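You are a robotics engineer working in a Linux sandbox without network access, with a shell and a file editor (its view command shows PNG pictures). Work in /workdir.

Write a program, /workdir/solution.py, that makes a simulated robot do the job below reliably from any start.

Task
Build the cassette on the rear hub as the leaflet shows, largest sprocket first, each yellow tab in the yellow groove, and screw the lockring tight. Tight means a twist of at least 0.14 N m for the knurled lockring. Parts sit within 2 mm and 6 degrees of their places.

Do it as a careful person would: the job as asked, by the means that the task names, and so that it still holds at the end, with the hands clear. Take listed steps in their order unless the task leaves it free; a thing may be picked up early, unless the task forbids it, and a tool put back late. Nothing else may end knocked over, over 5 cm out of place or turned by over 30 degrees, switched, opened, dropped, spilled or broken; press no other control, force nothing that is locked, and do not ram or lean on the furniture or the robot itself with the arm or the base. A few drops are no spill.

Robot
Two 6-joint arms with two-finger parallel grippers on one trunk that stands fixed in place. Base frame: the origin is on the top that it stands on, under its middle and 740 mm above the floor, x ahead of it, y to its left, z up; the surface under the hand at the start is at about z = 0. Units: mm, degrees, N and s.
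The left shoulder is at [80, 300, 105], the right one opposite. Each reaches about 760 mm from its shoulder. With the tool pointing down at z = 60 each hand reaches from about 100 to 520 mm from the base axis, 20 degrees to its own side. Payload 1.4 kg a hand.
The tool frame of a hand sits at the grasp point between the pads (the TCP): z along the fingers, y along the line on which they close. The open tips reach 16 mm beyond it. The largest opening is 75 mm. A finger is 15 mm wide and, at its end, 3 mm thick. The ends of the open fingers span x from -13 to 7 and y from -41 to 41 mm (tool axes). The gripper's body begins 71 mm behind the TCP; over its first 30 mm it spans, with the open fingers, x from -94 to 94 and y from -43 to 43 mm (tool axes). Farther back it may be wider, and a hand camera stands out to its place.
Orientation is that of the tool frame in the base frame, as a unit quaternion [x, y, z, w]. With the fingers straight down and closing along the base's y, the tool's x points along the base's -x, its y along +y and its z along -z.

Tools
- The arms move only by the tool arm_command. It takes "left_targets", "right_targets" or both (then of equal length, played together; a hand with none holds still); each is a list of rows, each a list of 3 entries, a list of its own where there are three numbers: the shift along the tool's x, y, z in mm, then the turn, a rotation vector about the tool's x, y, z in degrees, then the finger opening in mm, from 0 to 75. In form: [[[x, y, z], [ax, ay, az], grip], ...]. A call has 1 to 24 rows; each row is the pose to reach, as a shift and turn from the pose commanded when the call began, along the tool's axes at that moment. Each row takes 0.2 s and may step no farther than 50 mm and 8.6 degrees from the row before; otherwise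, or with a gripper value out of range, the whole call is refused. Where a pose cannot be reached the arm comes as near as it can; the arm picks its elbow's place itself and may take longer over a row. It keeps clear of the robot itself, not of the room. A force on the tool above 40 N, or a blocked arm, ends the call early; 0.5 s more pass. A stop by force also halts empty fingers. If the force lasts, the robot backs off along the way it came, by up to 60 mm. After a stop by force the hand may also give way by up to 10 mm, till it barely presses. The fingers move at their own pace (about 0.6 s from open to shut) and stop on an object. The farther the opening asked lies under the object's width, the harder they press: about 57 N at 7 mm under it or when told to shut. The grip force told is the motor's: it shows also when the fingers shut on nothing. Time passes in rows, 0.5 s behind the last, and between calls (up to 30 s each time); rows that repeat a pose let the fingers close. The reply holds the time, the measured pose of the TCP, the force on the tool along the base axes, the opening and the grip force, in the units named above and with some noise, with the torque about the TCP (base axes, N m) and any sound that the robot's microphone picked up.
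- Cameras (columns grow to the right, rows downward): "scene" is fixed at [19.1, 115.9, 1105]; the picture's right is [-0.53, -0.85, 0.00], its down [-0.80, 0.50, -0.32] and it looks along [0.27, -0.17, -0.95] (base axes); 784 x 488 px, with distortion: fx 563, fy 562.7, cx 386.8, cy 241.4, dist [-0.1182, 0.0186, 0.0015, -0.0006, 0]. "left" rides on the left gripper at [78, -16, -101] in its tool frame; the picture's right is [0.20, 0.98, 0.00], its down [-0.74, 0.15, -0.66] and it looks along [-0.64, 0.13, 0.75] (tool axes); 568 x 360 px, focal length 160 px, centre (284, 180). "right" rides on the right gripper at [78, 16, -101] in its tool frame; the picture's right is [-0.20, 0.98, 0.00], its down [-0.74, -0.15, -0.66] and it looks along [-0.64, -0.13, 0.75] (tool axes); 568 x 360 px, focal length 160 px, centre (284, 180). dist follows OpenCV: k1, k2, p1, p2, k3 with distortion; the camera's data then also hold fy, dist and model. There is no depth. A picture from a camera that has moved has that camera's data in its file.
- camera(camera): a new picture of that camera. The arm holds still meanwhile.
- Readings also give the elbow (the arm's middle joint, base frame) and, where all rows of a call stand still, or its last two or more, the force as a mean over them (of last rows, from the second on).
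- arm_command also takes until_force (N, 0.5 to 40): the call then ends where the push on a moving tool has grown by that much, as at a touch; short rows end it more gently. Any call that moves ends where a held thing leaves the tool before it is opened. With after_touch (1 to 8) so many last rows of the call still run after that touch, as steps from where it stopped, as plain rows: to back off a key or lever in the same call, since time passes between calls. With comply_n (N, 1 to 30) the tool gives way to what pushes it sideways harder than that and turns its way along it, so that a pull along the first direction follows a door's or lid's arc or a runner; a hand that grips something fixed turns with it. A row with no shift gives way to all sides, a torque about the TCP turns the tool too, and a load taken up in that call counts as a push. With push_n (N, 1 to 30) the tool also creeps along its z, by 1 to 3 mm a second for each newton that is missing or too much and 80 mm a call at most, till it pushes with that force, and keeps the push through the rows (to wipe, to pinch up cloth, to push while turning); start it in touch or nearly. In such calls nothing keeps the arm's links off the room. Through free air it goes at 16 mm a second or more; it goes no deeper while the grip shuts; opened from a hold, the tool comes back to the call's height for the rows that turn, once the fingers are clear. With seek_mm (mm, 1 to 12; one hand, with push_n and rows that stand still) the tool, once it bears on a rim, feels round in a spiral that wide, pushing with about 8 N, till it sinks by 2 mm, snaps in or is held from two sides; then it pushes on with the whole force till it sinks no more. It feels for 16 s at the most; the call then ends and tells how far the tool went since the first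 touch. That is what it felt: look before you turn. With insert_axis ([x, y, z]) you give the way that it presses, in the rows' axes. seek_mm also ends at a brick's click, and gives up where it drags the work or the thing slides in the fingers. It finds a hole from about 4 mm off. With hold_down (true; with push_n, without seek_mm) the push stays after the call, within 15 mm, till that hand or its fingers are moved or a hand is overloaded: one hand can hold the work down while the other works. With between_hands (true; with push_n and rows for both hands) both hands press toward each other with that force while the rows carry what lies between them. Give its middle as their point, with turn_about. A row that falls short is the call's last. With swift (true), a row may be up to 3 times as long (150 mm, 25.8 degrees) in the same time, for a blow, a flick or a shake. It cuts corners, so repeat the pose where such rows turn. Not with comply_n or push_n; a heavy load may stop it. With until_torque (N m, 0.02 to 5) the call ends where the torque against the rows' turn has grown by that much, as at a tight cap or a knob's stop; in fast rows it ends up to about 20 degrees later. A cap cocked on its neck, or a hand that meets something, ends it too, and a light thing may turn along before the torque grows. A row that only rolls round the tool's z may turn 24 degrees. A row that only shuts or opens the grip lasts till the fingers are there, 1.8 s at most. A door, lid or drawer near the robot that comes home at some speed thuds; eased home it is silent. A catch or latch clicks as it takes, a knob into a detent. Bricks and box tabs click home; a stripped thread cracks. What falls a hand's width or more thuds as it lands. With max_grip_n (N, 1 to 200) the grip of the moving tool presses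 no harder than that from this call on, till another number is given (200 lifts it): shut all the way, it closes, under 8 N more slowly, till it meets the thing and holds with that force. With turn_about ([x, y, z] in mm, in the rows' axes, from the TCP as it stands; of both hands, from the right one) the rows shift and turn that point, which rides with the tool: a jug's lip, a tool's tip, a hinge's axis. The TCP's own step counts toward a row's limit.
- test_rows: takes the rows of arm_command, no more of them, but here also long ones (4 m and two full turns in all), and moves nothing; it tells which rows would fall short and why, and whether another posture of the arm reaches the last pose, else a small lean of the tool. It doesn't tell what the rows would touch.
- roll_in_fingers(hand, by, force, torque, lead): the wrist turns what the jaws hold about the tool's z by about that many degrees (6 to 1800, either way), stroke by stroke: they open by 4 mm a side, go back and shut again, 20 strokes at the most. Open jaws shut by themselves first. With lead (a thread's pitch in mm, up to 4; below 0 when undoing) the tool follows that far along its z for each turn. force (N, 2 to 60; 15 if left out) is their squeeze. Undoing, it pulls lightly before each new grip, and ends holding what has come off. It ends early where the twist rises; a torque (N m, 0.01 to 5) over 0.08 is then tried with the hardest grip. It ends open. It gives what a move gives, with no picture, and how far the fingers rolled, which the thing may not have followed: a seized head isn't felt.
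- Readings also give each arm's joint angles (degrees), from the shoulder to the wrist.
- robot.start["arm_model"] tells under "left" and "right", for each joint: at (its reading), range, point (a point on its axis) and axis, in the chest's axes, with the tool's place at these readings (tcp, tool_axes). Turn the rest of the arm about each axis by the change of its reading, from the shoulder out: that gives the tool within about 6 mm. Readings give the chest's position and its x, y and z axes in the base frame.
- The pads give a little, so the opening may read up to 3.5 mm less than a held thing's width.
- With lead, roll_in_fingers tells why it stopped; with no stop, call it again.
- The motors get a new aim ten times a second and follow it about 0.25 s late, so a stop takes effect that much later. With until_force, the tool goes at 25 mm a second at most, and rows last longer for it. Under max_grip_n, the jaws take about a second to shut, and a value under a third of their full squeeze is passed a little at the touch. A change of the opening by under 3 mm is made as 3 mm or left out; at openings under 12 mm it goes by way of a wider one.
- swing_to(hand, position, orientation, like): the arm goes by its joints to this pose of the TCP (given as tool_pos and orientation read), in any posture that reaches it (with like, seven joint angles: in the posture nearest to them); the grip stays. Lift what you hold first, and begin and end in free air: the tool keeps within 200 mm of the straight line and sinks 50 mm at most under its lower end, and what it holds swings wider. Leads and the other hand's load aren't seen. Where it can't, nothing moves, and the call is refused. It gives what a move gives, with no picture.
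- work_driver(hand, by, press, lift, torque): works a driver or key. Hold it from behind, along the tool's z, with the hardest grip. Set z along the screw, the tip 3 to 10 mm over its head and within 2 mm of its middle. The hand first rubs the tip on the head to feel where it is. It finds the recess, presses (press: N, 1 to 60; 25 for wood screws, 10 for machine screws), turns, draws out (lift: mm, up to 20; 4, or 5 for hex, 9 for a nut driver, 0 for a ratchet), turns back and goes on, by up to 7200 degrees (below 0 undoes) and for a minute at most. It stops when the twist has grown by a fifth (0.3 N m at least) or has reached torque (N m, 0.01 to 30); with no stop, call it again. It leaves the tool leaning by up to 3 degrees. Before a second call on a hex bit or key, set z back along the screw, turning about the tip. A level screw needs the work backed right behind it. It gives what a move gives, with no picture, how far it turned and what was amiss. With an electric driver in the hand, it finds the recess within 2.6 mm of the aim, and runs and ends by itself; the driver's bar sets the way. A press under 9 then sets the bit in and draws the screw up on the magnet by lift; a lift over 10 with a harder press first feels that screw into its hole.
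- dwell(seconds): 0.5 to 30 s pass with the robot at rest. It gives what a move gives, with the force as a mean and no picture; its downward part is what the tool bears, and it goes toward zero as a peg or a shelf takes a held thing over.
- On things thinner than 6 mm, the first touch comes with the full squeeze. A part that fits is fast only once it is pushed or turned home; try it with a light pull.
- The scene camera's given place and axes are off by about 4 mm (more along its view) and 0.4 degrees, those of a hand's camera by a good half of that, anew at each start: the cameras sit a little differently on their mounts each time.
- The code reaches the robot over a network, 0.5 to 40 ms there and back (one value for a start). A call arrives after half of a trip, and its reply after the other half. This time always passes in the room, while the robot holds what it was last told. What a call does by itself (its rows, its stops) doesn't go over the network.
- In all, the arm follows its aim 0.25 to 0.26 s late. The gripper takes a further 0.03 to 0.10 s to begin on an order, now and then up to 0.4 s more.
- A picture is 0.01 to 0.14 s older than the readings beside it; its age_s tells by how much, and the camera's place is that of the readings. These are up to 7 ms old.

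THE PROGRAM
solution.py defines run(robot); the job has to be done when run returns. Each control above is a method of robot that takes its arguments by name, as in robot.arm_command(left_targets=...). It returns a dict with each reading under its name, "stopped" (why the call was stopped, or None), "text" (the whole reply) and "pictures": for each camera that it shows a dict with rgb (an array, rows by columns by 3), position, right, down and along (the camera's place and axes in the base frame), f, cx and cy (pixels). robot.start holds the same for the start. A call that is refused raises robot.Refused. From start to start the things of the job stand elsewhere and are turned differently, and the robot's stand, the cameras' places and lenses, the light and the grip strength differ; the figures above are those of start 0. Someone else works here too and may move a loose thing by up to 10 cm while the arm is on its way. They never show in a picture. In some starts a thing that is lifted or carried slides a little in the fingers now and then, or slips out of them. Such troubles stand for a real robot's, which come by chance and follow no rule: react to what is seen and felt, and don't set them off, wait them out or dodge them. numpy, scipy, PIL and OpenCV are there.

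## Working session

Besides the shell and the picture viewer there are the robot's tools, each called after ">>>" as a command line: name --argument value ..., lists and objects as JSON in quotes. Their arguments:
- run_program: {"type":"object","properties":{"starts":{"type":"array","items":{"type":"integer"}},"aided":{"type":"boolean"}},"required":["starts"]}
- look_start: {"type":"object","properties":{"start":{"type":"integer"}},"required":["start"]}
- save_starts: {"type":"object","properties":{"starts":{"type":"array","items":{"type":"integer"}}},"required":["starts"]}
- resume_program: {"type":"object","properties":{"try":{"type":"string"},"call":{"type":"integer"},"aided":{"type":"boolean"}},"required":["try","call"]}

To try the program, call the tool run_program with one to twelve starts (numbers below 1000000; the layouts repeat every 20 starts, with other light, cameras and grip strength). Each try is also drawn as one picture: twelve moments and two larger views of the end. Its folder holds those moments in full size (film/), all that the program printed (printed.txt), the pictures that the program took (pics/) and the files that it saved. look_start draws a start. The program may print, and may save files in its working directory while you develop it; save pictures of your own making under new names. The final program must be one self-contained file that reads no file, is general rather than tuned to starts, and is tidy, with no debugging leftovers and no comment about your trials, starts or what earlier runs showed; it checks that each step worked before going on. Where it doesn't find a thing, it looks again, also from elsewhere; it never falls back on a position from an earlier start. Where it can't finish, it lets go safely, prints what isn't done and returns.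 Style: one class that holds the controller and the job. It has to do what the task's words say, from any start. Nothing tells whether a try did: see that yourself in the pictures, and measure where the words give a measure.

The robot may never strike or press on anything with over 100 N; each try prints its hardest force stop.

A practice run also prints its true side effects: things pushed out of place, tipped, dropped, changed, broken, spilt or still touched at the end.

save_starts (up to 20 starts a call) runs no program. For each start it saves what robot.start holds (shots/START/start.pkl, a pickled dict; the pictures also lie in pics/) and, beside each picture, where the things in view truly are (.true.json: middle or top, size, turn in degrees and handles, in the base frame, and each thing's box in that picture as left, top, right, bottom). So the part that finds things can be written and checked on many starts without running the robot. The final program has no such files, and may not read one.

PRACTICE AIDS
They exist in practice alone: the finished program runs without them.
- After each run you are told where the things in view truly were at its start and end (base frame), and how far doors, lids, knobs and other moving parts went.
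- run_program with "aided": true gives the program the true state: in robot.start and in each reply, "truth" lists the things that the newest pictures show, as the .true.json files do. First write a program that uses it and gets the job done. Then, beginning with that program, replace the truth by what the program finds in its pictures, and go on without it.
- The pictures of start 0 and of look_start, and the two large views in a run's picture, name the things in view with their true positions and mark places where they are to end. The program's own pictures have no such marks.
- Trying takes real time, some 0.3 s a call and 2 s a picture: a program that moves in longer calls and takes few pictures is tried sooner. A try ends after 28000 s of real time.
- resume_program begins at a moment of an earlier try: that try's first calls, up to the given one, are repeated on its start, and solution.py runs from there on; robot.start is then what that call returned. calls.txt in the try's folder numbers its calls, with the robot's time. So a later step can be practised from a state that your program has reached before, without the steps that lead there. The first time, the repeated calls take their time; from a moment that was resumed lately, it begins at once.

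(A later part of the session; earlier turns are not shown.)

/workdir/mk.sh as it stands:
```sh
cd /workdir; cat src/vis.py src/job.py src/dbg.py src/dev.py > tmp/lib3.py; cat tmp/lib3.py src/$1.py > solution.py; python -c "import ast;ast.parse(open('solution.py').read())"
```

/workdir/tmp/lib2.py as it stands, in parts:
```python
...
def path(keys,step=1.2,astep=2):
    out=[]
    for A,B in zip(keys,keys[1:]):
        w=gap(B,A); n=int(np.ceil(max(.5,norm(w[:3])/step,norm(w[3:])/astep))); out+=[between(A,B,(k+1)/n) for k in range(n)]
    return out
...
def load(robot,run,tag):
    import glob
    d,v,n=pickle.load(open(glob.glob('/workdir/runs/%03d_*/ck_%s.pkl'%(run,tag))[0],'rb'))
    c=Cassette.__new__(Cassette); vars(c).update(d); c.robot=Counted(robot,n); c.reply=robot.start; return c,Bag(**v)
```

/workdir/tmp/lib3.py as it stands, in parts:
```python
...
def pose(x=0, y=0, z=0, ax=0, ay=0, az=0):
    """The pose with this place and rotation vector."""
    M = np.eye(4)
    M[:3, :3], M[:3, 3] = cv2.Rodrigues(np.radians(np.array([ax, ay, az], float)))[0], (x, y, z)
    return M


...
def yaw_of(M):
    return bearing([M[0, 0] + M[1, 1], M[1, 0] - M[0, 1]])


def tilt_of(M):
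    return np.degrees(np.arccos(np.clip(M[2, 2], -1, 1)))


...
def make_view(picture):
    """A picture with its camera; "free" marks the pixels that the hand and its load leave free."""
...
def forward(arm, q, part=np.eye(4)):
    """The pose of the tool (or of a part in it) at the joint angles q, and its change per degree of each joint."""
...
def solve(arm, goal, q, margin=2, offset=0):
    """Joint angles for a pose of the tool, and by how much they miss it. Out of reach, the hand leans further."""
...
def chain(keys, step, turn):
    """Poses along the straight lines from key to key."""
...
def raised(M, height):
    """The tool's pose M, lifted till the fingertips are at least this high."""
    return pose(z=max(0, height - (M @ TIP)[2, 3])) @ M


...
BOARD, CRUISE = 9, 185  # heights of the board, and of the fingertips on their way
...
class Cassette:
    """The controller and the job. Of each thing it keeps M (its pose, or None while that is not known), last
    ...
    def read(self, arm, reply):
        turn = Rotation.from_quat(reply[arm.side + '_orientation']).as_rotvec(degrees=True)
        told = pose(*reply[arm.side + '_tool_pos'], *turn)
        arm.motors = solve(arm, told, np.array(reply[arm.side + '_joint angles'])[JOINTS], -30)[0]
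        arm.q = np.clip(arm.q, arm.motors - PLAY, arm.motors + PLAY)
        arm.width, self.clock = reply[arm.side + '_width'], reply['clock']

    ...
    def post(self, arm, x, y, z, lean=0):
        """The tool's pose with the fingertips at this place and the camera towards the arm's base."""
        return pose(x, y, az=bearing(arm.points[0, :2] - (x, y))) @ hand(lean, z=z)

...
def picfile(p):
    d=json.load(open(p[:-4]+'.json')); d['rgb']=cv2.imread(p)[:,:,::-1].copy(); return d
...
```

View /workdir/tmp/b.png

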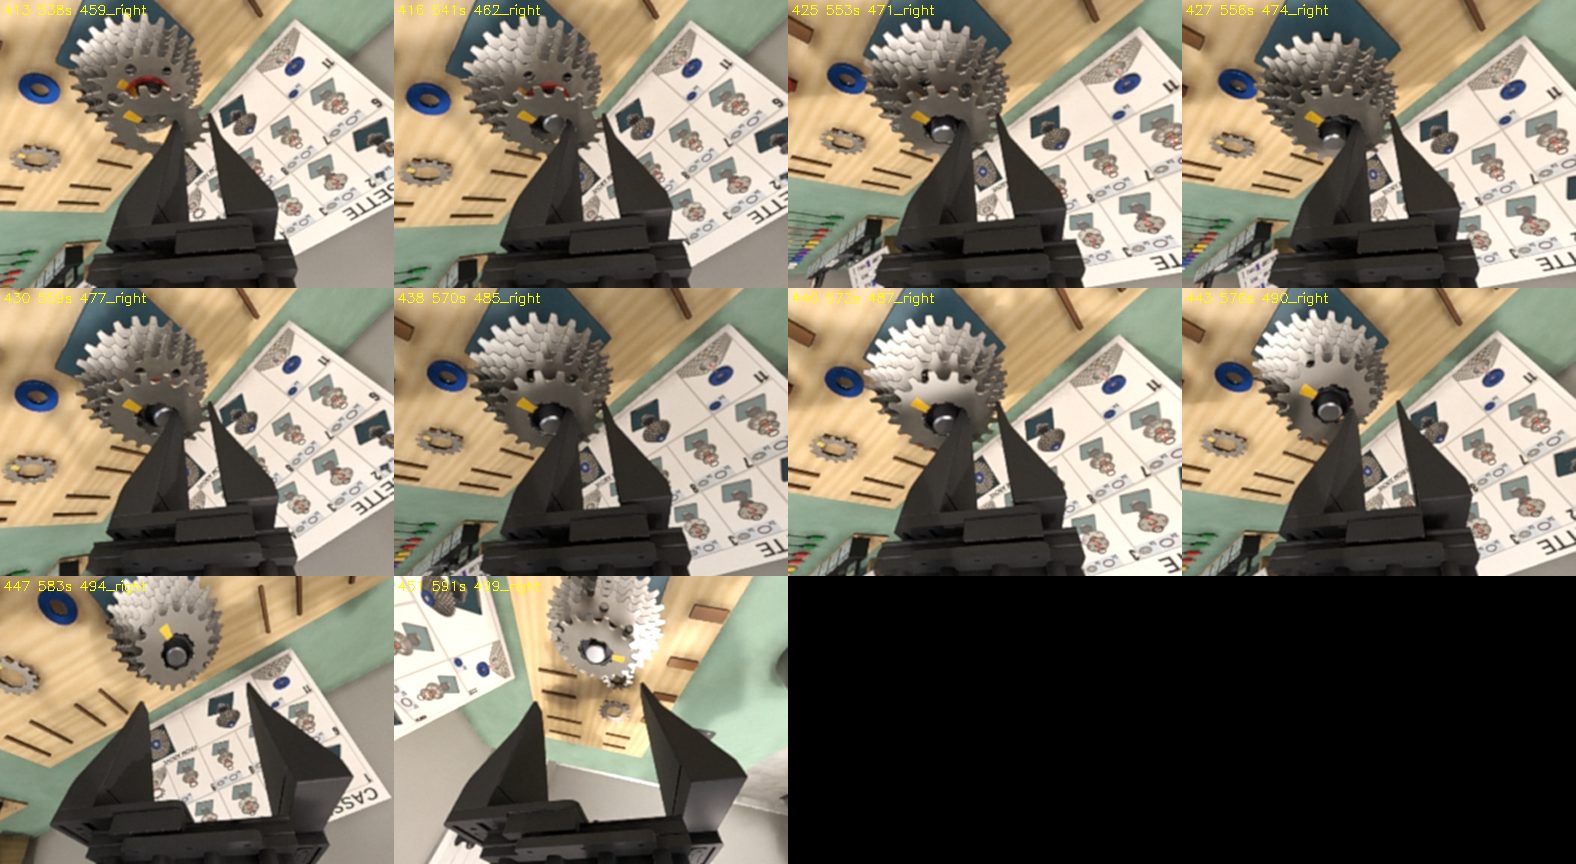

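View /workdir/tmp/a.png

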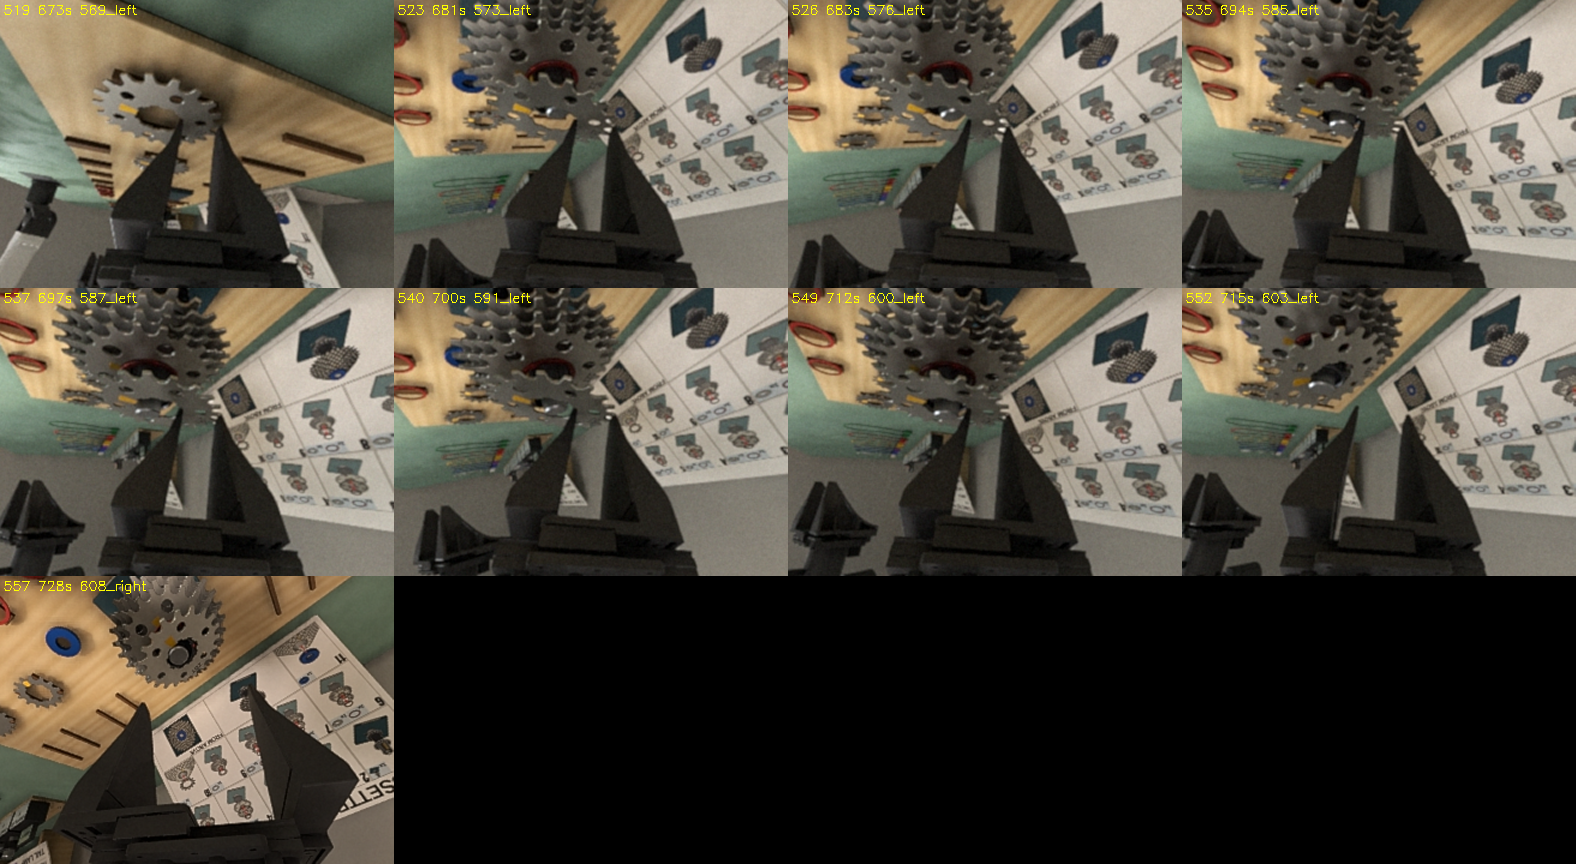

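```bash
cd /workdir && cat runs/057_start213/printed.txt | cut -c1-150 | tail -14; grep -h " 12 [lr]" runs/056_start*/log.txt runs/054_start*/log.txt | cut -c1-420
```

```text
773 s: trouble with the 18-tooth sprocket: it did not go onto the splines.
878 s: the 18-tooth sprocket is in its place.
919 s: the spacer is in its place.
926 s: trouble with the 16-tooth sprocket: it was not where it had been seen.
955 s: trouble with the 16-tooth sprocket: it was not where it had been seen.
991 s: trouble with the 16-tooth sprocket: it slipped out of the fingers.
1113 s: the 16-tooth sprocket is in its place.
1149 s: the spacer is in its place.
1191 s: the 14-tooth sprocket is in its place.
1285 s: the 12-tooth sprocket is in its place.
1818 s: trouble with the lockring: it did not get tight.
2154 s: trouble with the lockring: it did not get tight.
2479 s: trouble with the lockring: it did not get tight.
Not done: the lockring and all that comes after it. The lockring is not tight.
 other 0.44 1.2 -0.0 -1.4 -3.1 1.2 0.7;#633 12 r14,20; g -2.0 p-0.9; g -2.0 p0.0; level -0.2 0.4 -2.6 0.0 5.7; hooked -1.4 0.3 -3.0 -0.0 0.2 -0.4 p0.6; rel 169 0.67 -0.4 
#569 12 l16,-20; g -2.1 p0.5; level 1.0 0.1 -0.4 0.4 4.2; level -0.4 -0.0 -3.3 0.4 4.5; hooked -0.2 -0.2 -3.2 0.2 0.3 0.2 p0.7; rel 150 0.71 -0.4 
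#591 12 l18,-10; g -1.3 p0.2; level 1.1 -0.3 -0.4 -0.4 4.6; level -0.5 -0.5 -3.0 -0.1 4.0; hooked -0.4 -0.3 -2.6 -0.3 0.3 0.4 p0.5; rel 158 0.80 -0.2 
#607 12 r14,20; g -1.8 p-2.2; g -1.8 p-1.7; g -2.2 p-0.2; level -1.9 0.1 -1.7 -0.2 4.9; hooked -1.6 0.5 -3.0 -0.2 1.0 -0.3 p0.2; rel 172 0.73 -0.4 
 other 0.51 1.1 0.3 -2.7 0.2 -0.4 0.2;#559 12 l14,-20; g -2.0 p-0.2; level 0.3 0.1 -0.7 0.1 4.2; hooked -0.7 -0.3 -3.5 -0.0 -0.0 0.2 p0.2; rel 148 0.67 -0.8 
 other 0.52 1.2 -0.2 -2.9 0.4 -0.6 0.6;#807 12 r14,20; g -1.8 p-0.2; level 0.1 0.7 -0.8 -0.2 5.5; hooked -1.0 0.4 -3.4 -0.3 0.9 -0.5 p0.4; rel 203 0.69 -0.3 
#748 12 r14,20; g -1.9 p-0.7; g -1.9 p-0.1; level 0.8 0.2 -0.7 0.4 5.0; level -0.8 -0.0 -2.2 -1.0 4.5; hooked -1.0 0.1 -3.3 0.3 0.7 0.1 p0.2; rel 196 0.73 -0.6 
 other 0.43 1.0 0.3 -3.1 -0.9 -1.0 1.2;#639 12 l16,-20; g -1.9 p0.5; level 0.6 0.2 -0.9 -0.2 4.9; level -1.2 -1.6 -0.3 -0.2 1.9; hooked -3.0 -3.7 -0.8 -0.6 -1.0 0.4 p0.7; level 0.2 -0.0 -0.9 -0.2 4.5; hooked -1.0 -0.3 -2.8 0.3 0.3 0.7 p1.0; rel 166 0.82 -0.3 
#689 12 l16,-20; g -1.9 p1.2; level -8.6 -1.7 1.6 -0.1 5.5; hooked -4.0 -1.3 -0.3 0.6 1.6 0.1 p1.7; level -1.3 -0.3 -0.0 -0.0 5.0; hooked -1.0 -0.4 -1.6 0.4 0.3 0.3 p1.9; rel 176 0.76 -0.1 
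#796 12 r14,20; g -2.0 p-1.2; g -2.0 p-0.9; g -2.0 p-1.4;Trouble: the grip was not good.
#832 12 r14,30; g 3.4 p0.1; g 3.4 p0.7; g 3.4 p0.9;Trouble: the grip was not good.
#869 12 r14,10; g -1.2 p0.1; level 0.4 0.1 -1.0 -0.1 5.3; level -7.8 -0.1 0.6 -0.9 3.2; hooked -7.5 0.1 -0.4 0.3 -1.4 -0.2 p0.4; level 0.3 -0.3 -0.7 -0.4 4.7; hooked -1.0 -0.2 -2.1 -0.2 0.1 -0.1 p0.7; rel 239 0.79 0.0 
 other 0.50 1.2 0.5 -1.6 -3.6 1.4 1.0;#562 12 l14,-20; g -2.0 p0.7; level 1.4 -0.2 -0.9 0.7 4.1; level -5.7 -5.5 0.2 -0.1 2.9; hooked -5.4 -4.4 -0.0 -0.6 1.3 0.5 p1.1; level 0.8 0.2 -0.7 -0.6 4.6; level -0.1 -0.9 0.6 0.8 5.1; hooked -0.2 -0.1 -2.3 0.3 -0.3 0.2 p1.6; rel 151 0.72 -0.5 
 other 0.52 1.1 0.5 -1.4 -0.9 4.5 0.1;#695 12 l14,-20; g -2.0 p4.6; g -2.0 p0.5; level 0.7 -0.0 -0.9 -0.2 5.1; level -0.8 -0.4 -3.4 -0.2 4.4; hooked -0.9 -0.0 -3.5 0.2 0.6 -0.0 p0.5; rel 186 0.73 -0.4 
 other 0.52 -0.1 -0.9 -0.9 6.5 7.8 1.0;#589 12 r14,20; g -1.9 p-0.2; level -1.9 0.4 -0.9 -0.0 7.0; hooked -1.4 0.2 -2.8 -0.2 0.1 -0.3 p0.6; rel 156 0.70 -0.4 
#639 12 l14,-20; g -1.8 p0.8; level 0.6 -0.1 -1.0 0.1 4.8; level -3.1 -0.8 -0.1 0.2 2.4; hooked -7.0 -1.3 -0.4 -0.2 0.4 0.3 p1.5; level 0.7 0.0 -0.7 0.2 5.0; level -0.8 -0.2 -1.9 0.4 4.5; hooked -0.7 -0.2 -2.3 0.2 -0.0 0.3 p1.8; rel 175 0.75 -0.4 
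 other 0.50 0.8 -0.1 -3.2 -0.1 -0.9 -0.1;#578 12 l14,-20; g -2.1 p-0.0; level 0.4 -0.1 -1.2 0.0 4.5; level -0.8 -0.3 -3.8 0.4 4.2; hooked -0.9 -0.4 -3.9 -0.1 1.3 0.1 p0.4; rel 152 0.68 -0.6 
 other 0.42 -0.0 -0.1 -2.0 0.1 10.3 0.3;#785 12 r14,20; g -1.9 p0.2; level -0.0 0.7 -1.9 -0.0 5.6; hooked -1.0 0.3 -3.2 -0.5 1.0 -0.5 p0.7; rel 176 0.67 -0.4 
 other 0.46 1.2 1.0 -2.9 1.6 -3.1 -0.9;#584 12 l16,-20; g -2.0 p0.4; level 0.5 -0.2 -0.9 0.1 4.8; level -6.8 -5.0 0.8 -0.3 4.8; hooked -6.6 -4.5 0.1 -0.2 1.8 0.3 p0.7; level 1.1 -0.1 -0.7 0.1 5.5; level 0.3 -1.3 0.3 1.2 4.6; hooked 0.1 -1.4 -0.2 0.3 0.0 0.1 p1.1; level 1.2 -0.0 -0.6 0.0 4.6; level -0.3 -0.3 -2.4 -0.1 4.7; hooked -0.2 -0.2 -2.6 0.6 0.3 0.2 p1.4; rel 161 0.78 -0.3 
 other 0.53 0.7 0.4 -3.0 -0.4 -1.0 0.2;#494 12 l14,-20; g -1.9 p0.4; level 0.1 -0.2 -1.3 0.2 5.2; hooked -1.1 0.0 -2.9 0.1 0.6 0.2 p0.6; rel 141 0.67 -0.3 
```

```bash
cd /workdir && python tmp/p.py 57 213 1200 1290 1.2 5 150,90,418,290
```

```text
887 1201.7 947_right.png [177. -83. 115.]
891 1207.8 951_right.png [ 187. -191.  248.]
894 1210.6 955_right.png [ 181. -194.  218.]
903 1223.1 964_right.png [ 171. -195.  155.]
905 1226.3 966_right.png [ 170. -191.  146.]
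907 1229.8 968_right.png [ 170. -193.  129.]
909 1232.4 970_right.png [ 172. -192.  122.]
912 1236.1 973_right.png [ 173. -192.  119.]
934 1262.7 995_right.png [ 173. -185.  132.]
936 1265.3 997_right.png [ 177. -184.  142.]
939 1269.5 1000_right.png [ 168. -186.  139.]
945 1278.0 1007_right.png [ 174. -174.  116.]
947 1280.5 1009_right.png [ 170. -176.  136.]
951 1285.4 1013_right.png [ 175. -172.  128.]
```

View /workdir/tmp/a.png

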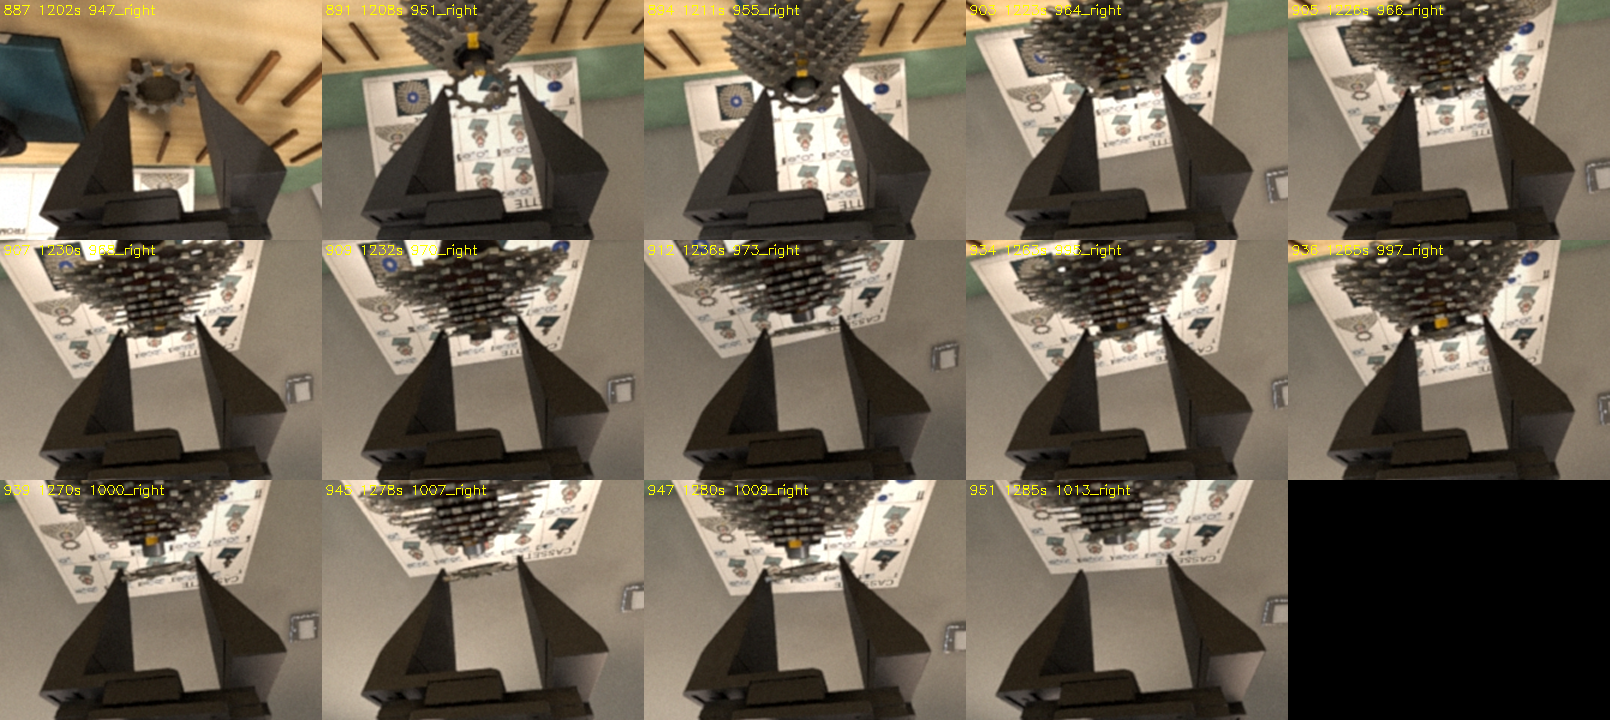

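```bash
cd /workdir && sh mk.sh y2 && cat > tmp/pv.py <<'E'
import sys; sys.path.insert(0,'tmp')
from lib3 import *
from collections import defaultdict
R=defaultdict(list)
for run in (56,54):
  for d in sorted(glob.glob('runs/%03d_start*'%run)):
    try: L=pickle.load(open(d+'/log.pkl','rb'))['log']
    except Exception as e: continue
    first=None; seq=[]
    for e in L+[dict(held=None,tag='')]:
        if e.get('held'):
            if first is None: first=e['hold']; name=e['held']; seq=[]; g=last
            seq.append((tilt_of(inv(g)@e['hold']), yaw_of(inv(g)@e['hold'])))
        else:
            if first is not None: R[name[:2]].append((max(s[0] for s in seq),seq[0][0],max(abs(s[1]) for s in seq),d[5:],e.get('n'),e['tag'][:3]))
            first=None
            if e['tag'].startswith('grip'):
                nm=e['tag'][5:]; 
                tool=e['pose']@inv(e['mount']); c=[M for n,M in e['things'] if n.startswith(nm) and M is not None]
                last=inv(tool)@min(c,key=lambda M:norm(M[:3,3]-tool[:3,3]))
for k,v in sorted(R.items()):
    a=np.array([x[0] for x in v]); b=np.array([x[1] for x in v]); print(k,len(v),'max tilt pct50/90/97',np.percentile(a,[50,90,97]),'first',np.percentile(b,[50,90,100]))
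    for x in sorted(v,reverse=True)[:4]: print('     %.1f %.1f yaw %.1f'%x[:3],*x[3:])
E
python tmp/pv.py; python tmp/p.py 57 212 770 900 .5 5; cp old/final_057.py solution.py
```

```text
12 18 max tilt pct50/90/97 [1.74 5.09 6.64] first [0.74 1.25 1.67]
     8.1 0.8 yaw 0.7 056_start133 915 rel
     5.2 0.2 yaw 0.3 054_start102 689 rel
     5.0 0.7 yaw 0.5 056_start129 686 rel
     4.6 0.4 yaw 0.4 056_start137 620 rel
14 18 max tilt pct50/90/97 [ 1.08  5.78 11.31] first [0.27 0.51 0.61]
     12.5 0.3 yaw 0.5 056_start121 568 rel
     10.2 0.3 yaw 0.5 056_start122 582 rel
     3.9 0.1 yaw 0.2 056_start137 561 rel
     1.8 0.5 yaw 0.5 056_start133 795 rel
16 18 max tilt pct50/90/97 [0.71 1.69 3.59] first [0.27 0.46 0.54]
     5.2 0.5 yaw 0.3 054_start100 522 rel
     2.0 0.5 yaw 0.1 056_start123 547 rel
     1.6 0.4 yaw 0.1 056_start133 732 rel
     1.3 0.4 yaw 0.2 056_start122 501 rel
18 26 max tilt pct50/90/97 [0.83 5.14 5.58] first [0.43 0.88 0.95]
     6.2 0.9 yaw 1.6 056_start133 638 
     5.4 0.4 yaw 0.6 056_start129 481 
     5.1 0.5 yaw 1.0 054_start102 504 rel
     5.1 0.2 yaw 0.5 056_start126 562 
20 20 max tilt pct50/90/97 [0.54 1.57 3.03] first [0.33 0.96 2.88]
     3.5 2.9 yaw 1.2 056_start131 481 rel
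     2.7 0.9 yaw 0.2 056_start120 444 rel
     1.4 0.7 yaw 0.3 056_start123 414 rel
     1.3 1.1 yaw 0.2 054_start100 393 rel
22 21 max tilt pct50/90/97 [0.48 0.8  1.6 ] first [0.43 0.74 1.7 ]
     1.7 1.7 yaw 0.9 054_start102 315 
     1.5 1.5 yaw 0.2 056_start138 423 rel
     0.8 0.3 yaw 0.1 056_start126 387 rel
     0.8 0.7 yaw 0.3 056_start133 303 rel
24 21 max tilt pct50/90/97 [0.77 1.98 2.98] first [0.4  0.66 1.1 ]
     4.2 1.1 yaw 0.3 056_start123 275 rel
     2.2 0.5 yaw 0.3 056_start120 292 rel
     2.0 0.4 yaw 0.3 056_start125 387 rel
     1.9 0.6 yaw 0.2 056_start126 309 rel
26 21 max tilt pct50/90/97 [0.56 1.03 1.08] first [0.46 0.59 0.75]
     1.1 0.5 yaw 0.1 054_start106 141 rel
     1.0 0.6 yaw 0.3 054_start107 168 rel
     1.0 0.6 yaw 0.1 056_start123 139 rel
     1.0 0.5 yaw 0.3 056_start133 186 rel
28 34 max tilt pct50/90/97 [0.44 5.56 7.67] first [0.27 0.92 6.4 ]
     8.9 0.2 yaw 0.4 054_start107 76 rel
     7.7 0.3 yaw 0.4 056_start125 120 
     6.4 6.4 yaw 7.9 054_start105 174 
     5.7 1.0 yaw 0.2 056_start131 97 rel
lo 20 max tilt pct50/90/97 [0.73 1.26 1.43] first [0.59 0.88 1.39]
     1.5 1.0 yaw 0.0 056_start133 944 rel
     1.4 1.4 yaw 0.0 054_start118 552 rel
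     1.2 0.6 yaw 0.0 056_start125 867 rel
     1.2 0.7 yaw 0.0 056_start124 718 rel
sp 143 max tilt pct50/90/97 [1.04 2.45 5.85] first [ 0.72  1.23 14.38]
     14.4 14.4 yaw 3.8 054_start107 605 rel
     12.1 1.1 yaw 0.1 056_start137 121 rel
     10.9 1.2 yaw 0.2 054_start101 189 
     6.3 0.7 yaw 0.2 056_start121 378 rel
572 772.3 624_right.png [ 145. -249.  240.]
574 776.3 626_right.png [ 219. -201.  248.]
576 778.9 628_right.png [ 226. -198.  188.]
580 782.4 633_right.png [ 258. -200.  177.]
583 786.6 636_right.png [ 257. -201.  217.]
586 792.8 639_right.png [210. 116. 122.]
590 798.9 643_right.png [189. 102. 176.]
595 802.5 648_left.png [157. 341. 287.]
599 808.5 652_left.png [128. 276. 277.]
603 816.0 656_right.png [187.  99. 179.]
606 819.0 659_right.png [187.  99. 179.]
610 822.9 663_left.png [155. 333. 284.]
613 835.3 667_right.png [186.  99. 181.]
617 843.5 671_left.png [228. 348. 143.]
619 845.4 673_left.png [224. 351.  98.]
621 846.7 675_left.png [222. 350.  89.]
624 849.5 678_left.png [226. 351.  89.]
626 851.2 680_left.png [226. 351.  90.]
628 852.6 682_left.png [228. 353.  98.]
630 853.9 684_left.png [228. 354.  88.]
637 861.2 691_left.png [227. 353.  89.]
641 868.4 695_left.png [276. 368. 115.]
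648 879.5 703_left.png [185. 272. 196.]
653 886.1 708_left.png [276. 368. 138.]
655 887.8 710_left.png [277. 368.  98.]
657 889.1 712_left.png [276. 368.  88.]
661 893.1 716_left.png [278. 366.  88.]
```

View /workdir/tmp/a.png

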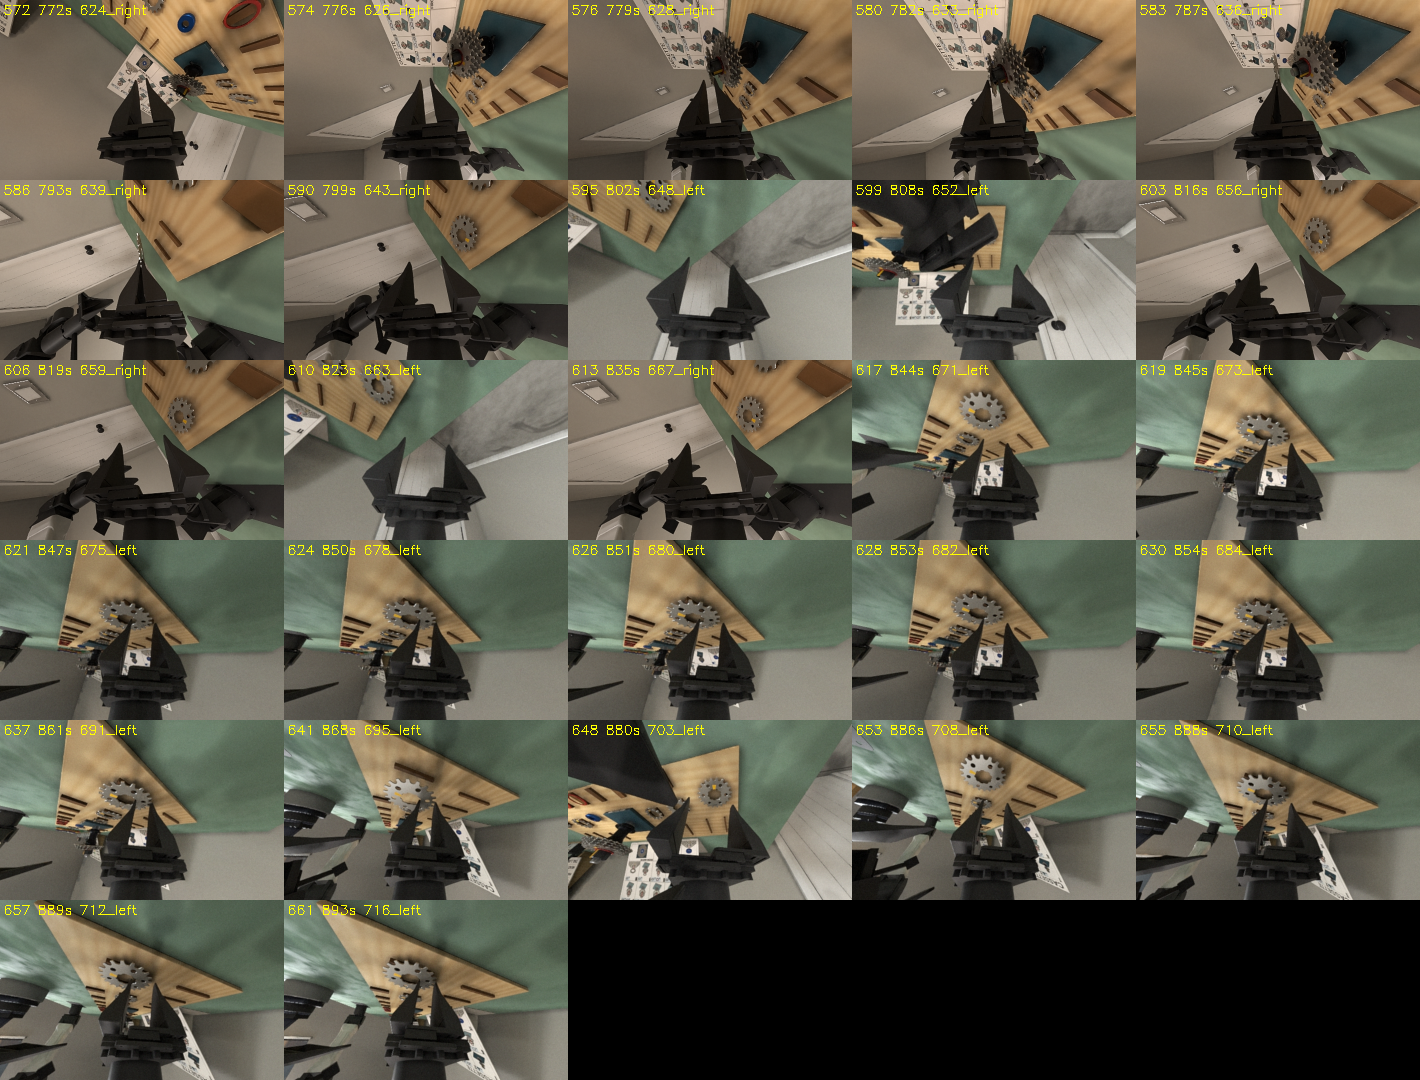

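```bash
cd /workdir && ls shots | head -30; sed -n 586,616p runs/057_start212/calls.txt; cat tmp/mock.py | head -60
```

```text
0
1
10
11
12
13
14
15
16
17
18
19
2
3
4
5
6
7
8
9
586 792.8 s camera
587 794.9 s arm_command
588 796.6 s arm_command
589 798.9 s arm_command
590 798.9 s camera
591 799.7 s arm_command
592 800.5 s arm_command
593 801.8 s arm_command
594 802.5 s arm_command
595 802.5 s camera
596 804.6 s arm_command
597 805.9 s arm_command
598 808.5 s arm_command
599 808.5 s camera
600 813.6 s arm_command
601 815.1 s arm_command
602 816.0 s arm_command
603 816.0 s camera
604 818.3 s arm_command
605 819.0 s arm_command
606 819.0 s camera
607 820.8 s arm_command
608 822.1 s arm_command
609 822.9 s arm_command
610 822.9 s camera
611 834.5 s arm_command
612 835.2 s arm_command
613 835.3 s camera
614 837.8 s test_rows
615 838.5 s arm_command
616 843.5 s arm_command
import sys,time,os; sys.path.insert(0,'tmp')
from lib3 import *
class R:
    Refused=KeyError
    def __init__(s): s.start=pickle.load(open('shots/0/start.pkl','rb')); s.w={'left':75,'right':75}; s.obj=0
    def test_rows(s,**k): return dict(text='')
    def arm_command(s,**k):
        side='left' if 'left_targets' in k else 'right'; a=c.arms[side=='right']; rows=k[side+'_targets']; assert 0<len(rows)<25
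        P=np.eye(4)
        for r in rows:
            Q=pose(*r[0],*r[1]); d=six(inv(P)@Q); assert norm(d[:3])<50 and norm(d[3:])<8.6,d; P=Q; assert 0<=r[2]<=75
        M=forward(a,a.aim)[0]@P; q=solve(a,M,a.aim,-30)[0]; q=np.clip(a.motors,q-FRICTION,q+FRICTION); q[5]=a.motors[5] if len(rows)==3 and a.grip==0 else q[5]; M=forward(a,q)[0]; g=rows[-1][2]
        w=max(g,s.obj-1) if g<s.obj-5 else g
        return {'clock':c.robot.n*1.3,'stopped':None,'text':'',side+'_tool_pos':M[:3,3],side+'_orientation':Rotation.from_matrix(M[:3,:3]).as_quat(),side+'_joint angles':np.insert(q,2,0),side+'_width':w,side+'_wrist_torque':[0,0,np.random.rand()*.4],side+'_ft_force':[0,0,0]}
class Mk(Dev):
    def look(s,arm,target=None): s.robot.n+=1; s.log.append(dict(tag='')); return Bag(found=s.things)
    def pick(s,plan): s.robot.r.obj=plan.width; Dev.pick(s,plan)
    def spot_on_hub(s,v,p,least):
        if p.kind=='spacer' and not hasattr(s,'once'): s.once=1; s.put(p,s.hub.M@pose(z=-9),0,0,0,0,0,0)
        else: s.put(p,s.hub.M@pose(z=p.seat),0,0,0,0,0,0); s.stack.append(p); print()
    def save(s,t): pass
    def hook(s,p,side): Dev.hook(s,p,side); return True
    def spot(s,arm,v,things):
        for t in things: t.M=t.home
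B={28:(425,185,-82),26:(428,-448,-104),24:(435,40,-85),22:(438,-310,-73),20:(285,200,-99),18:(295,-465,-78),16:(310,85,-96),14:(320,-358,-106),12:(320,-8,-80)}
c=Mk(Counted(R())); sx,sy=0,100
c.hub.home=pose(350+sx,-130+sy,140.8,az=180); k=0
for t in c.parts:
    if t.kind=='sprocket': x,y,a=B[int(t.name[:2])]; t.home=pose(x+sx,y+sy,t.rest,az=a-90)
    elif t.kind=='spacer': t.home=pose(226+sx,94-75*k+sy,t.rest); k+=1
    else: t.home=pose(328+sx,-266+sy,t.rest)
c.robot.truth=[]; c.build(); print('DONE',c.robot.n)
```

>>> save_starts --starts '[212,218]'

```text
shots/212: start.pkl, pics/000_scene.true.json, pics/000_right.true.json, pics/000_left.true.json
shots/218: start.pkl, pics/000_scene.true.json, pics/000_right.true.json, pics/000_left.true.json
```

```bash
cd /workdir && cat > tmp/pk.py <<'E'
import sys; sys.path.insert(0,'tmp')
from lib3 import *
class R: Refused=KeyError; start=pickle.load(open('shots/212/start.pkl','rb'))
c=Cassette(R()); a=c.arms[1]
print(a.limits.T, a.rest)
for f in ('639','643','656'):
    v=make_view(picfile('runs/057_start212/pics/%s_right.png'%f)); T=v.pose@inv(a.mount)
    best=min((solve(a,T,a.rest+np.random.default_rng(k).normal(size=6)*40,-30) for k in range(30)),key=lambda r:r[1]+100*((r[0]<a.limits[:,0]-3)|(r[0]>a.limits[:,1]+1)).any())
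    print(f,T[:3,3],T[:3,2],T[:3,0],best)
a.q=best[0]; goal=c.post(a,a.points[0,0]+170,a.points[0,1]*1.35,CRUISE); q=a.q
for M in chain([T,raised(T,CRUISE),goal],30,6):
    q,m=solve(a,M,q); print(q,'%.1f'%m,forward(a,q)[0][:3,3],(forward(a,q)[0]@a.mount)[:3,3])
E
python tmp/pk.py
```

```text
[[-148.  -88.   42.  -88.    2. -118.]
 [ 173.  118.  175.   88.  178.  118.]] [ 0.5  26.3  73.76 81.84 89.51  0.72]
639 [250.04 236.43  94.37] [ 0.75  0.49 -0.45] [ 0.53 -0.85 -0.04] (array([ 85.11,  42.52,  80.2 ,   6.47, 134.85, -57.66]), np.float64(7.80705725334089e-05))
643 [231.07 221.09 148.42] [ 0.76  0.47 -0.44] [ 0.52 -0.85 -0.02] (array([ 87.49,  36.3 ,  78.3 ,  16.06, 138.03, -56.11]), np.float64(9.800846388109433e-05))
656 [231.86 217.28 152.39] [ 0.78  0.46 -0.43] [ 0.5  -0.87 -0.02] (array([ 87.61,  36.11,  78.09,  16.75, 139.55, -55.55]), np.float64(8.711916045532432e-05))
[ 87.61  35.41  74.73  20.81 139.55 -55.55] 0.0 [231.86 217.28 171.94] [187.1   98.7  198.45]
[ 87.61  35.05  70.86  25.04 139.55 -55.55] 0.0 [231.86 217.28 191.49] [187.1  98.7 218. ]
[ 87.51  32.35  73.1   29.48 141.5  -47.51] 0.0 [232.02 193.21 191.81] [178.04  77.93 215.57]
[ 87.26  29.85  74.83  34.67 142.97 -39.12] 0.0 [232.17 169.14 192.14] [169.21  58.06 213.66]
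[ 86.85  27.49  76.19  40.37 143.92 -30.53] 0.0 [232.32 145.08 192.47] [160.7   39.03 212.29]
[ 86.27  25.2   77.38  46.26 144.32 -21.92] 0.0 [232.47 121.01 192.8 ] [152.62  20.81 211.49]
[ 85.5   22.9   78.56  52.04 144.19 -13.52] 0.0 [232.62  96.95 193.12] [145.04   3.31 211.26]
[ 84.52  20.5   79.9   57.44 143.57  -5.54] 0.0 [232.77  72.88 193.45] [138.05 -13.52 211.62]
[ 83.31  17.93  81.48  62.26 142.49   1.85] 0.0 [232.92  48.82 193.78] [131.73 -29.77 212.55]
[ 81.84  15.15  83.33  66.43 141.01   8.53] 0.0 [233.07  24.75 194.11] [126.16 -45.53 214.06]
[ 80.07  12.14  85.43  69.93 139.21  14.42] 0.0 [233.22   0.68 194.43] [121.39 -60.88 216.14]
[ 77.97   8.9   87.72  72.82 137.13  19.5 ] 0.0 [233.37 -23.38 194.76] [117.48 -75.91 218.75]
[ 75.48   5.48  90.12  75.17 134.81  23.76] 0.0 [233.52 -47.45 195.09] [114.46 -90.74 221.88]
[ 72.53   1.91  92.54  77.07 132.3   27.17] 0.0 [233.67 -71.51 195.42] [ 112.39 -105.45  225.5 ]
[ 69.04  -1.74  94.9   78.6  129.6   29.72] 0.0 [233.83 -95.58 195.74] [ 111.27 -120.16  229.57]
[ 64.9   -5.41  97.13  79.83 126.71  31.38] 0.0 [ 233.98 -119.65  196.07] [ 111.13 -134.95  234.05]
[ 60.    -9.01  99.16  80.81 123.64  32.09] 0.0 [ 234.13 -143.71  196.4 ] [ 111.97 -149.94  238.9 ]
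[ 54.2  -12.4  100.91  81.6  120.34  31.78] 0.0 [ 234.28 -167.78  196.73] [ 113.78 -165.22  244.06]
[ 47.37 -15.44 102.31  82.24 116.8   30.41] 0.0 [ 234.43 -191.84  197.05] [ 116.54 -180.9   249.48]
[ 39.44 -17.93 103.31  82.79 113.01  27.97] 0.0 [ 234.58 -215.91  197.38] [ 120.22 -197.05  255.11]
[ 30.46 -19.66 103.83  83.33 109.01  24.54] 0.0 [ 234.73 -239.98  197.71] [ 124.79 -213.76  260.89]
[ 20.65 -20.41 103.82  83.96 104.93  20.35] 0.0 [ 234.88 -264.04  198.04] [ 130.19 -231.13  266.77]
[ 10.43 -20.03 103.21  84.76 101.02  15.76] 0.0 [ 235.03 -288.11  198.36] [ 136.38 -249.21  272.67]
[  0.35 -18.47 101.96  85.8   97.53  11.22] 0.0 [ 235.18 -312.17  198.69] [ 143.27 -268.08  278.54]
[ -9.18 -17.19 101.    86.    94.57   6.99] 1.1 [ 234.98 -336.22  198.89] [ 148.11 -287.7   281.76]
[-17.72 -15.45  99.73  86.    92.4    3.67] 2.6 [ 234.66 -360.08  199.08] [ 152.58 -306.79  283.87]
[-25.2  -13.1   97.97  86.    90.93   1.36] 4.3 [ 234.33 -383.78  199.31] [ 157.42 -325.44  285.61]
[-31.69 -10.29  95.73  86.    90.     0.  ] 6.1 [ 234.01 -407.34  199.61] [ 162.68 -343.9   287.1 ]
```

```bash
cd /workdir && cat > tmp/wd.py <<'E'
import sys,re; sys.path.insert(0,'tmp')
from lib3 import *
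W=[];E=[]
for d in sorted(glob.glob('runs/056_start*')):
    D=pickle.load(open(d+'/log.pkl','rb')); t=open(d+'/log.txt').read(); n0=int(re.findall(r'#(\d+) lo',t)[-1])
    w=[round(m[5],1) for m in D['moves'] if m[0]>n0+30]; W+=w
    for e in D['log']:
        if e['tag'].startswith('rel'):
            eye=e['pose'][:3,3]-e['things'][0][1][:3,3]; E.append((round(eye[2]/norm(eye),2),d[-3:],e['tag']))
print(np.histogram(W,bins=[0,30,34,35,36,37,38,39,40,42,46,48,49,50,52,80])); print(sorted(E)[:14])
for d in sorted(glob.glob('runs/055_start*')):
    D=pickle.load(open(d+'/log.pkl','rb')); print(d[5:],[(m[0],round(m[5],1)) for m in D['moves'] if m[5]<5])
E
python tmp/wd.py; grep -h salvage runs/055_start*/log.txt | cut -c1-700 | head -12
```

```text
(array([  0,   0,   0,   0, 263, 374, 193,   0,   0,   0,   1,   0, 170, 872,   0]), array([ 0, 30, 34, 35, 36, 37, 38, 39, 40, 42, 46, 48, 49, 50, 52, 80]))
[(np.float64(0.51), '120', 'rel 28-'), (np.float64(0.52), '123', 'rel 28-'), (np.float64(0.53), '125', 'rel loc'), (np.float64(0.54), '133', 'rel 28-'), (np.float64(0.58), '120', 'rel 20-'), (np.float64(0.59), '125', 'rel 28-'), (np.float64(0.6), '123', 'rel 20-'), (np.float64(0.62), '120', 'rel 24-'), (np.float64(0.62), '121', 'rel 14-'), (np.float64(0.62), '123', 'rel 24-'), (np.float64(0.62), '125', 'rel 20-'), (np.float64(0.62), '125', 'rel 24-'), (np.float64(0.64), '126', 'rel 24-'), (np.float64(0.65), '126', 'rel 20-')]
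055_start0 [(78, 1.5), (79, 1.5), (81, 1.5), (82, 1.5), (84, 1.5), (139, 1.1), (140, 1.1), (142, 1.1), (143, 1.1), (145, 1.1), (198, 0.0), (199, 0.0), (201, 0.0), (202, 0.0), (204, 0.0)]
055_start1 [(276, 1.1), (277, 1.1), (279, 1.1), (281, 1.1)]
055_start13 []
055_start18 []
055_start2 [(89, 0.0), (90, 0.0), (92, 0.0), (93, 0.0), (95, 0.0)]
055_start4 []
055_start5 [(153, 0.8), (154, 0.8), (156, 0.8), (157, 0.8), (159, 0.8), (232, 0.9), (233, 0.9), (235, 0.9), (237, 0.9), (302, 0.8), (303, 0.8), (305, 0.8), (307, 0.8)]
055_start6 []
055_start7 []
055_start9 []
 other 0.00 -1.4 -1.1 -30.2 1.5 0.7 -2.0; askew 0.49 15.7 15.7 -13.2 -55.8 40.2 -18.2 t68 hub 342.2 -136.4 140.8 [([335.0, -143.0, 126.0], -84.0, 68)];#66 28 salvage l slope 25 home 424.8 178.2 take 0.2 -0.7 -0.7 true [('335.0 -143.0 126.0', -84.0, 68)]; spotted 23 426.4 178.0 16.9 y-88 t0 [('426.0 187.0 17.0', -87.0, 0)];#92 28 l34,20; g -1.4 p1.8;
 other 0.50 -3.0 -5.7 -3.5 24.1 -18.0 -6.9; askew 0.73 -2.6 -4.2 -0.9 27.4 -17.2 -5.3 t32 hub 342.7 -138.2 140.7 [([353.0, -126.0, 138.0], -91.0, 33)];#127 28 salvage r slope 25 home 424.8 178.2 take 0.5 0.7 -0.5 true [('353.0 -126.0 138.0', -91.0, 33)]; spotted 39 424.0 176.0 16.9 y256 t0 [('423.0 184.0 17.0', -102.0, 0)];#153 28 l34,20; g -1.4 p1.8;
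 other 0.50 1.6 4.0 -4.4 -31.8 5.5 -1.5; askew 0.72 -0.3 6.6 -0.7 -31.9 5.2 -1.4 t32 hub 343.1 -137.5 140.7 [([349.0, -135.0, 138.0], -90.0, 33)];#186 28 salvage l slope 25 home 424.8 178.2 take 0.5 -0.8 -0.4 true [('349.0 -135.0 138.0', -90.0, 33)];28-tooth sprocket: it was not found
 askew 0.78 1.8 7.0 0.1 -26.7 4.1 3.9 t27 hub 351.7 -30.0 141.0 [([349.0, -35.0, 139.0], -84.0, 28)];#263 20 salvage l slope 35 home 285.9 300.3 take 0.1 -0.9 -0.4 true [('349.0 -35.0 139.0', -84.0, 28)]; spotted 70 290.5 301.3 16.9 y-7 t0 [('291.0 302.0 17.0', -7.0, 0)];#289 20 l16,20; g -1.3 p1.6;
 other 0.67 1.3 -6.0 -1.5 31.5 4.9 1.5; askew 0.74 1.3 -5.4 -1.2 32.4 6.1 1.6 t33 hub 351.1 -30.2 141.0 [([349.0, -25.0, 138.0], -90.0, 34)];#328 20 salvage r slope 25 home 285.9 300.3 take -0.0 0.8 -0.5 true [('349.0 -25.0 138.0', -90.0, 34)];Traceback (most recent call last):
    self.salvage(part)
  File "solution.py", line 977, in salvage
 other 0.46 -3.7 -2.4 -2.0 4.2 -8.3 12.6; askew 0.55 -11.4 -19.5 -14.5 71.4 3.4 -46.0 t69 hub 346.1 15.8 140.8 [([359.0, 39.0, 126.0], -171.0, 69)];#78 26 salvage r slope 25 home 421.4 -305.3 take 0.6 0.1 -0.8 true [('359.0 39.0 126.0', -171.0, 69)];26-tooth sprocket: it was not found
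 askew 0.65 -3.6 5.6 -1.3 -28.1 -16.7 4.0 t33 hub 343.9 -85.8 140.9 [([353.0, -84.0, 138.0], -90.0, 33)];#142 22 salvage l slope 25 home 425.4 228.6 take 0.5 -0.7 -0.5 true [('353.0 -84.0 138.0', -90.0, 33)]; spotted 41 423.1 229.5 16.9 y-83 t0 [('423.0 237.0 17.0', -82.0, 0)];#167 22 l24,20; g -1.4 p1.0; g -1.4 p1.6;
 other 0.36 -2.1 -1.3 -5.3 -11.3 -21.4 0.7; askew 0.76 -0.7 -6.7 -1.7 -10.9 -29.1 2.5 t31 hub 343.5 -86.0 140.9 [([350.0, -73.0, 138.0], -90.0, 32)];#218 22 salvage l slope 25 home 425.4 228.6 take 0.7 -0.4 -0.5 true [('350.0 -73.0 138.0', -90.0, 32)]; spotted 61 428.9 226.4 16.9 y-50 t0 [('428.0 234.0 17.0', -49.0, 0)];#246 22 l24,20; g -1.4 p1.1; g -1.4 p1.4;
 askew 0.65 1.3 -2.0 -2.3 -28.8 -16.1 5.6 t33 hub 343.3 -84.6 140.8 [([347.0, -76.0, 138.0], -89.0, 34)];#290 22 salvage r slope 25 home 425.4 228.6 take 0.9 -0.1 -0.4 true [('347.0 -76.0 138.0', -89.0, 34)]; spotted 81 429.6 229.1 16.9 y-46 t0 [('431.0 236.0 17.0', -44.0, 0)];#316 22 l24,20; g -1.4 p1.4;Traceback (most recent call last):
```

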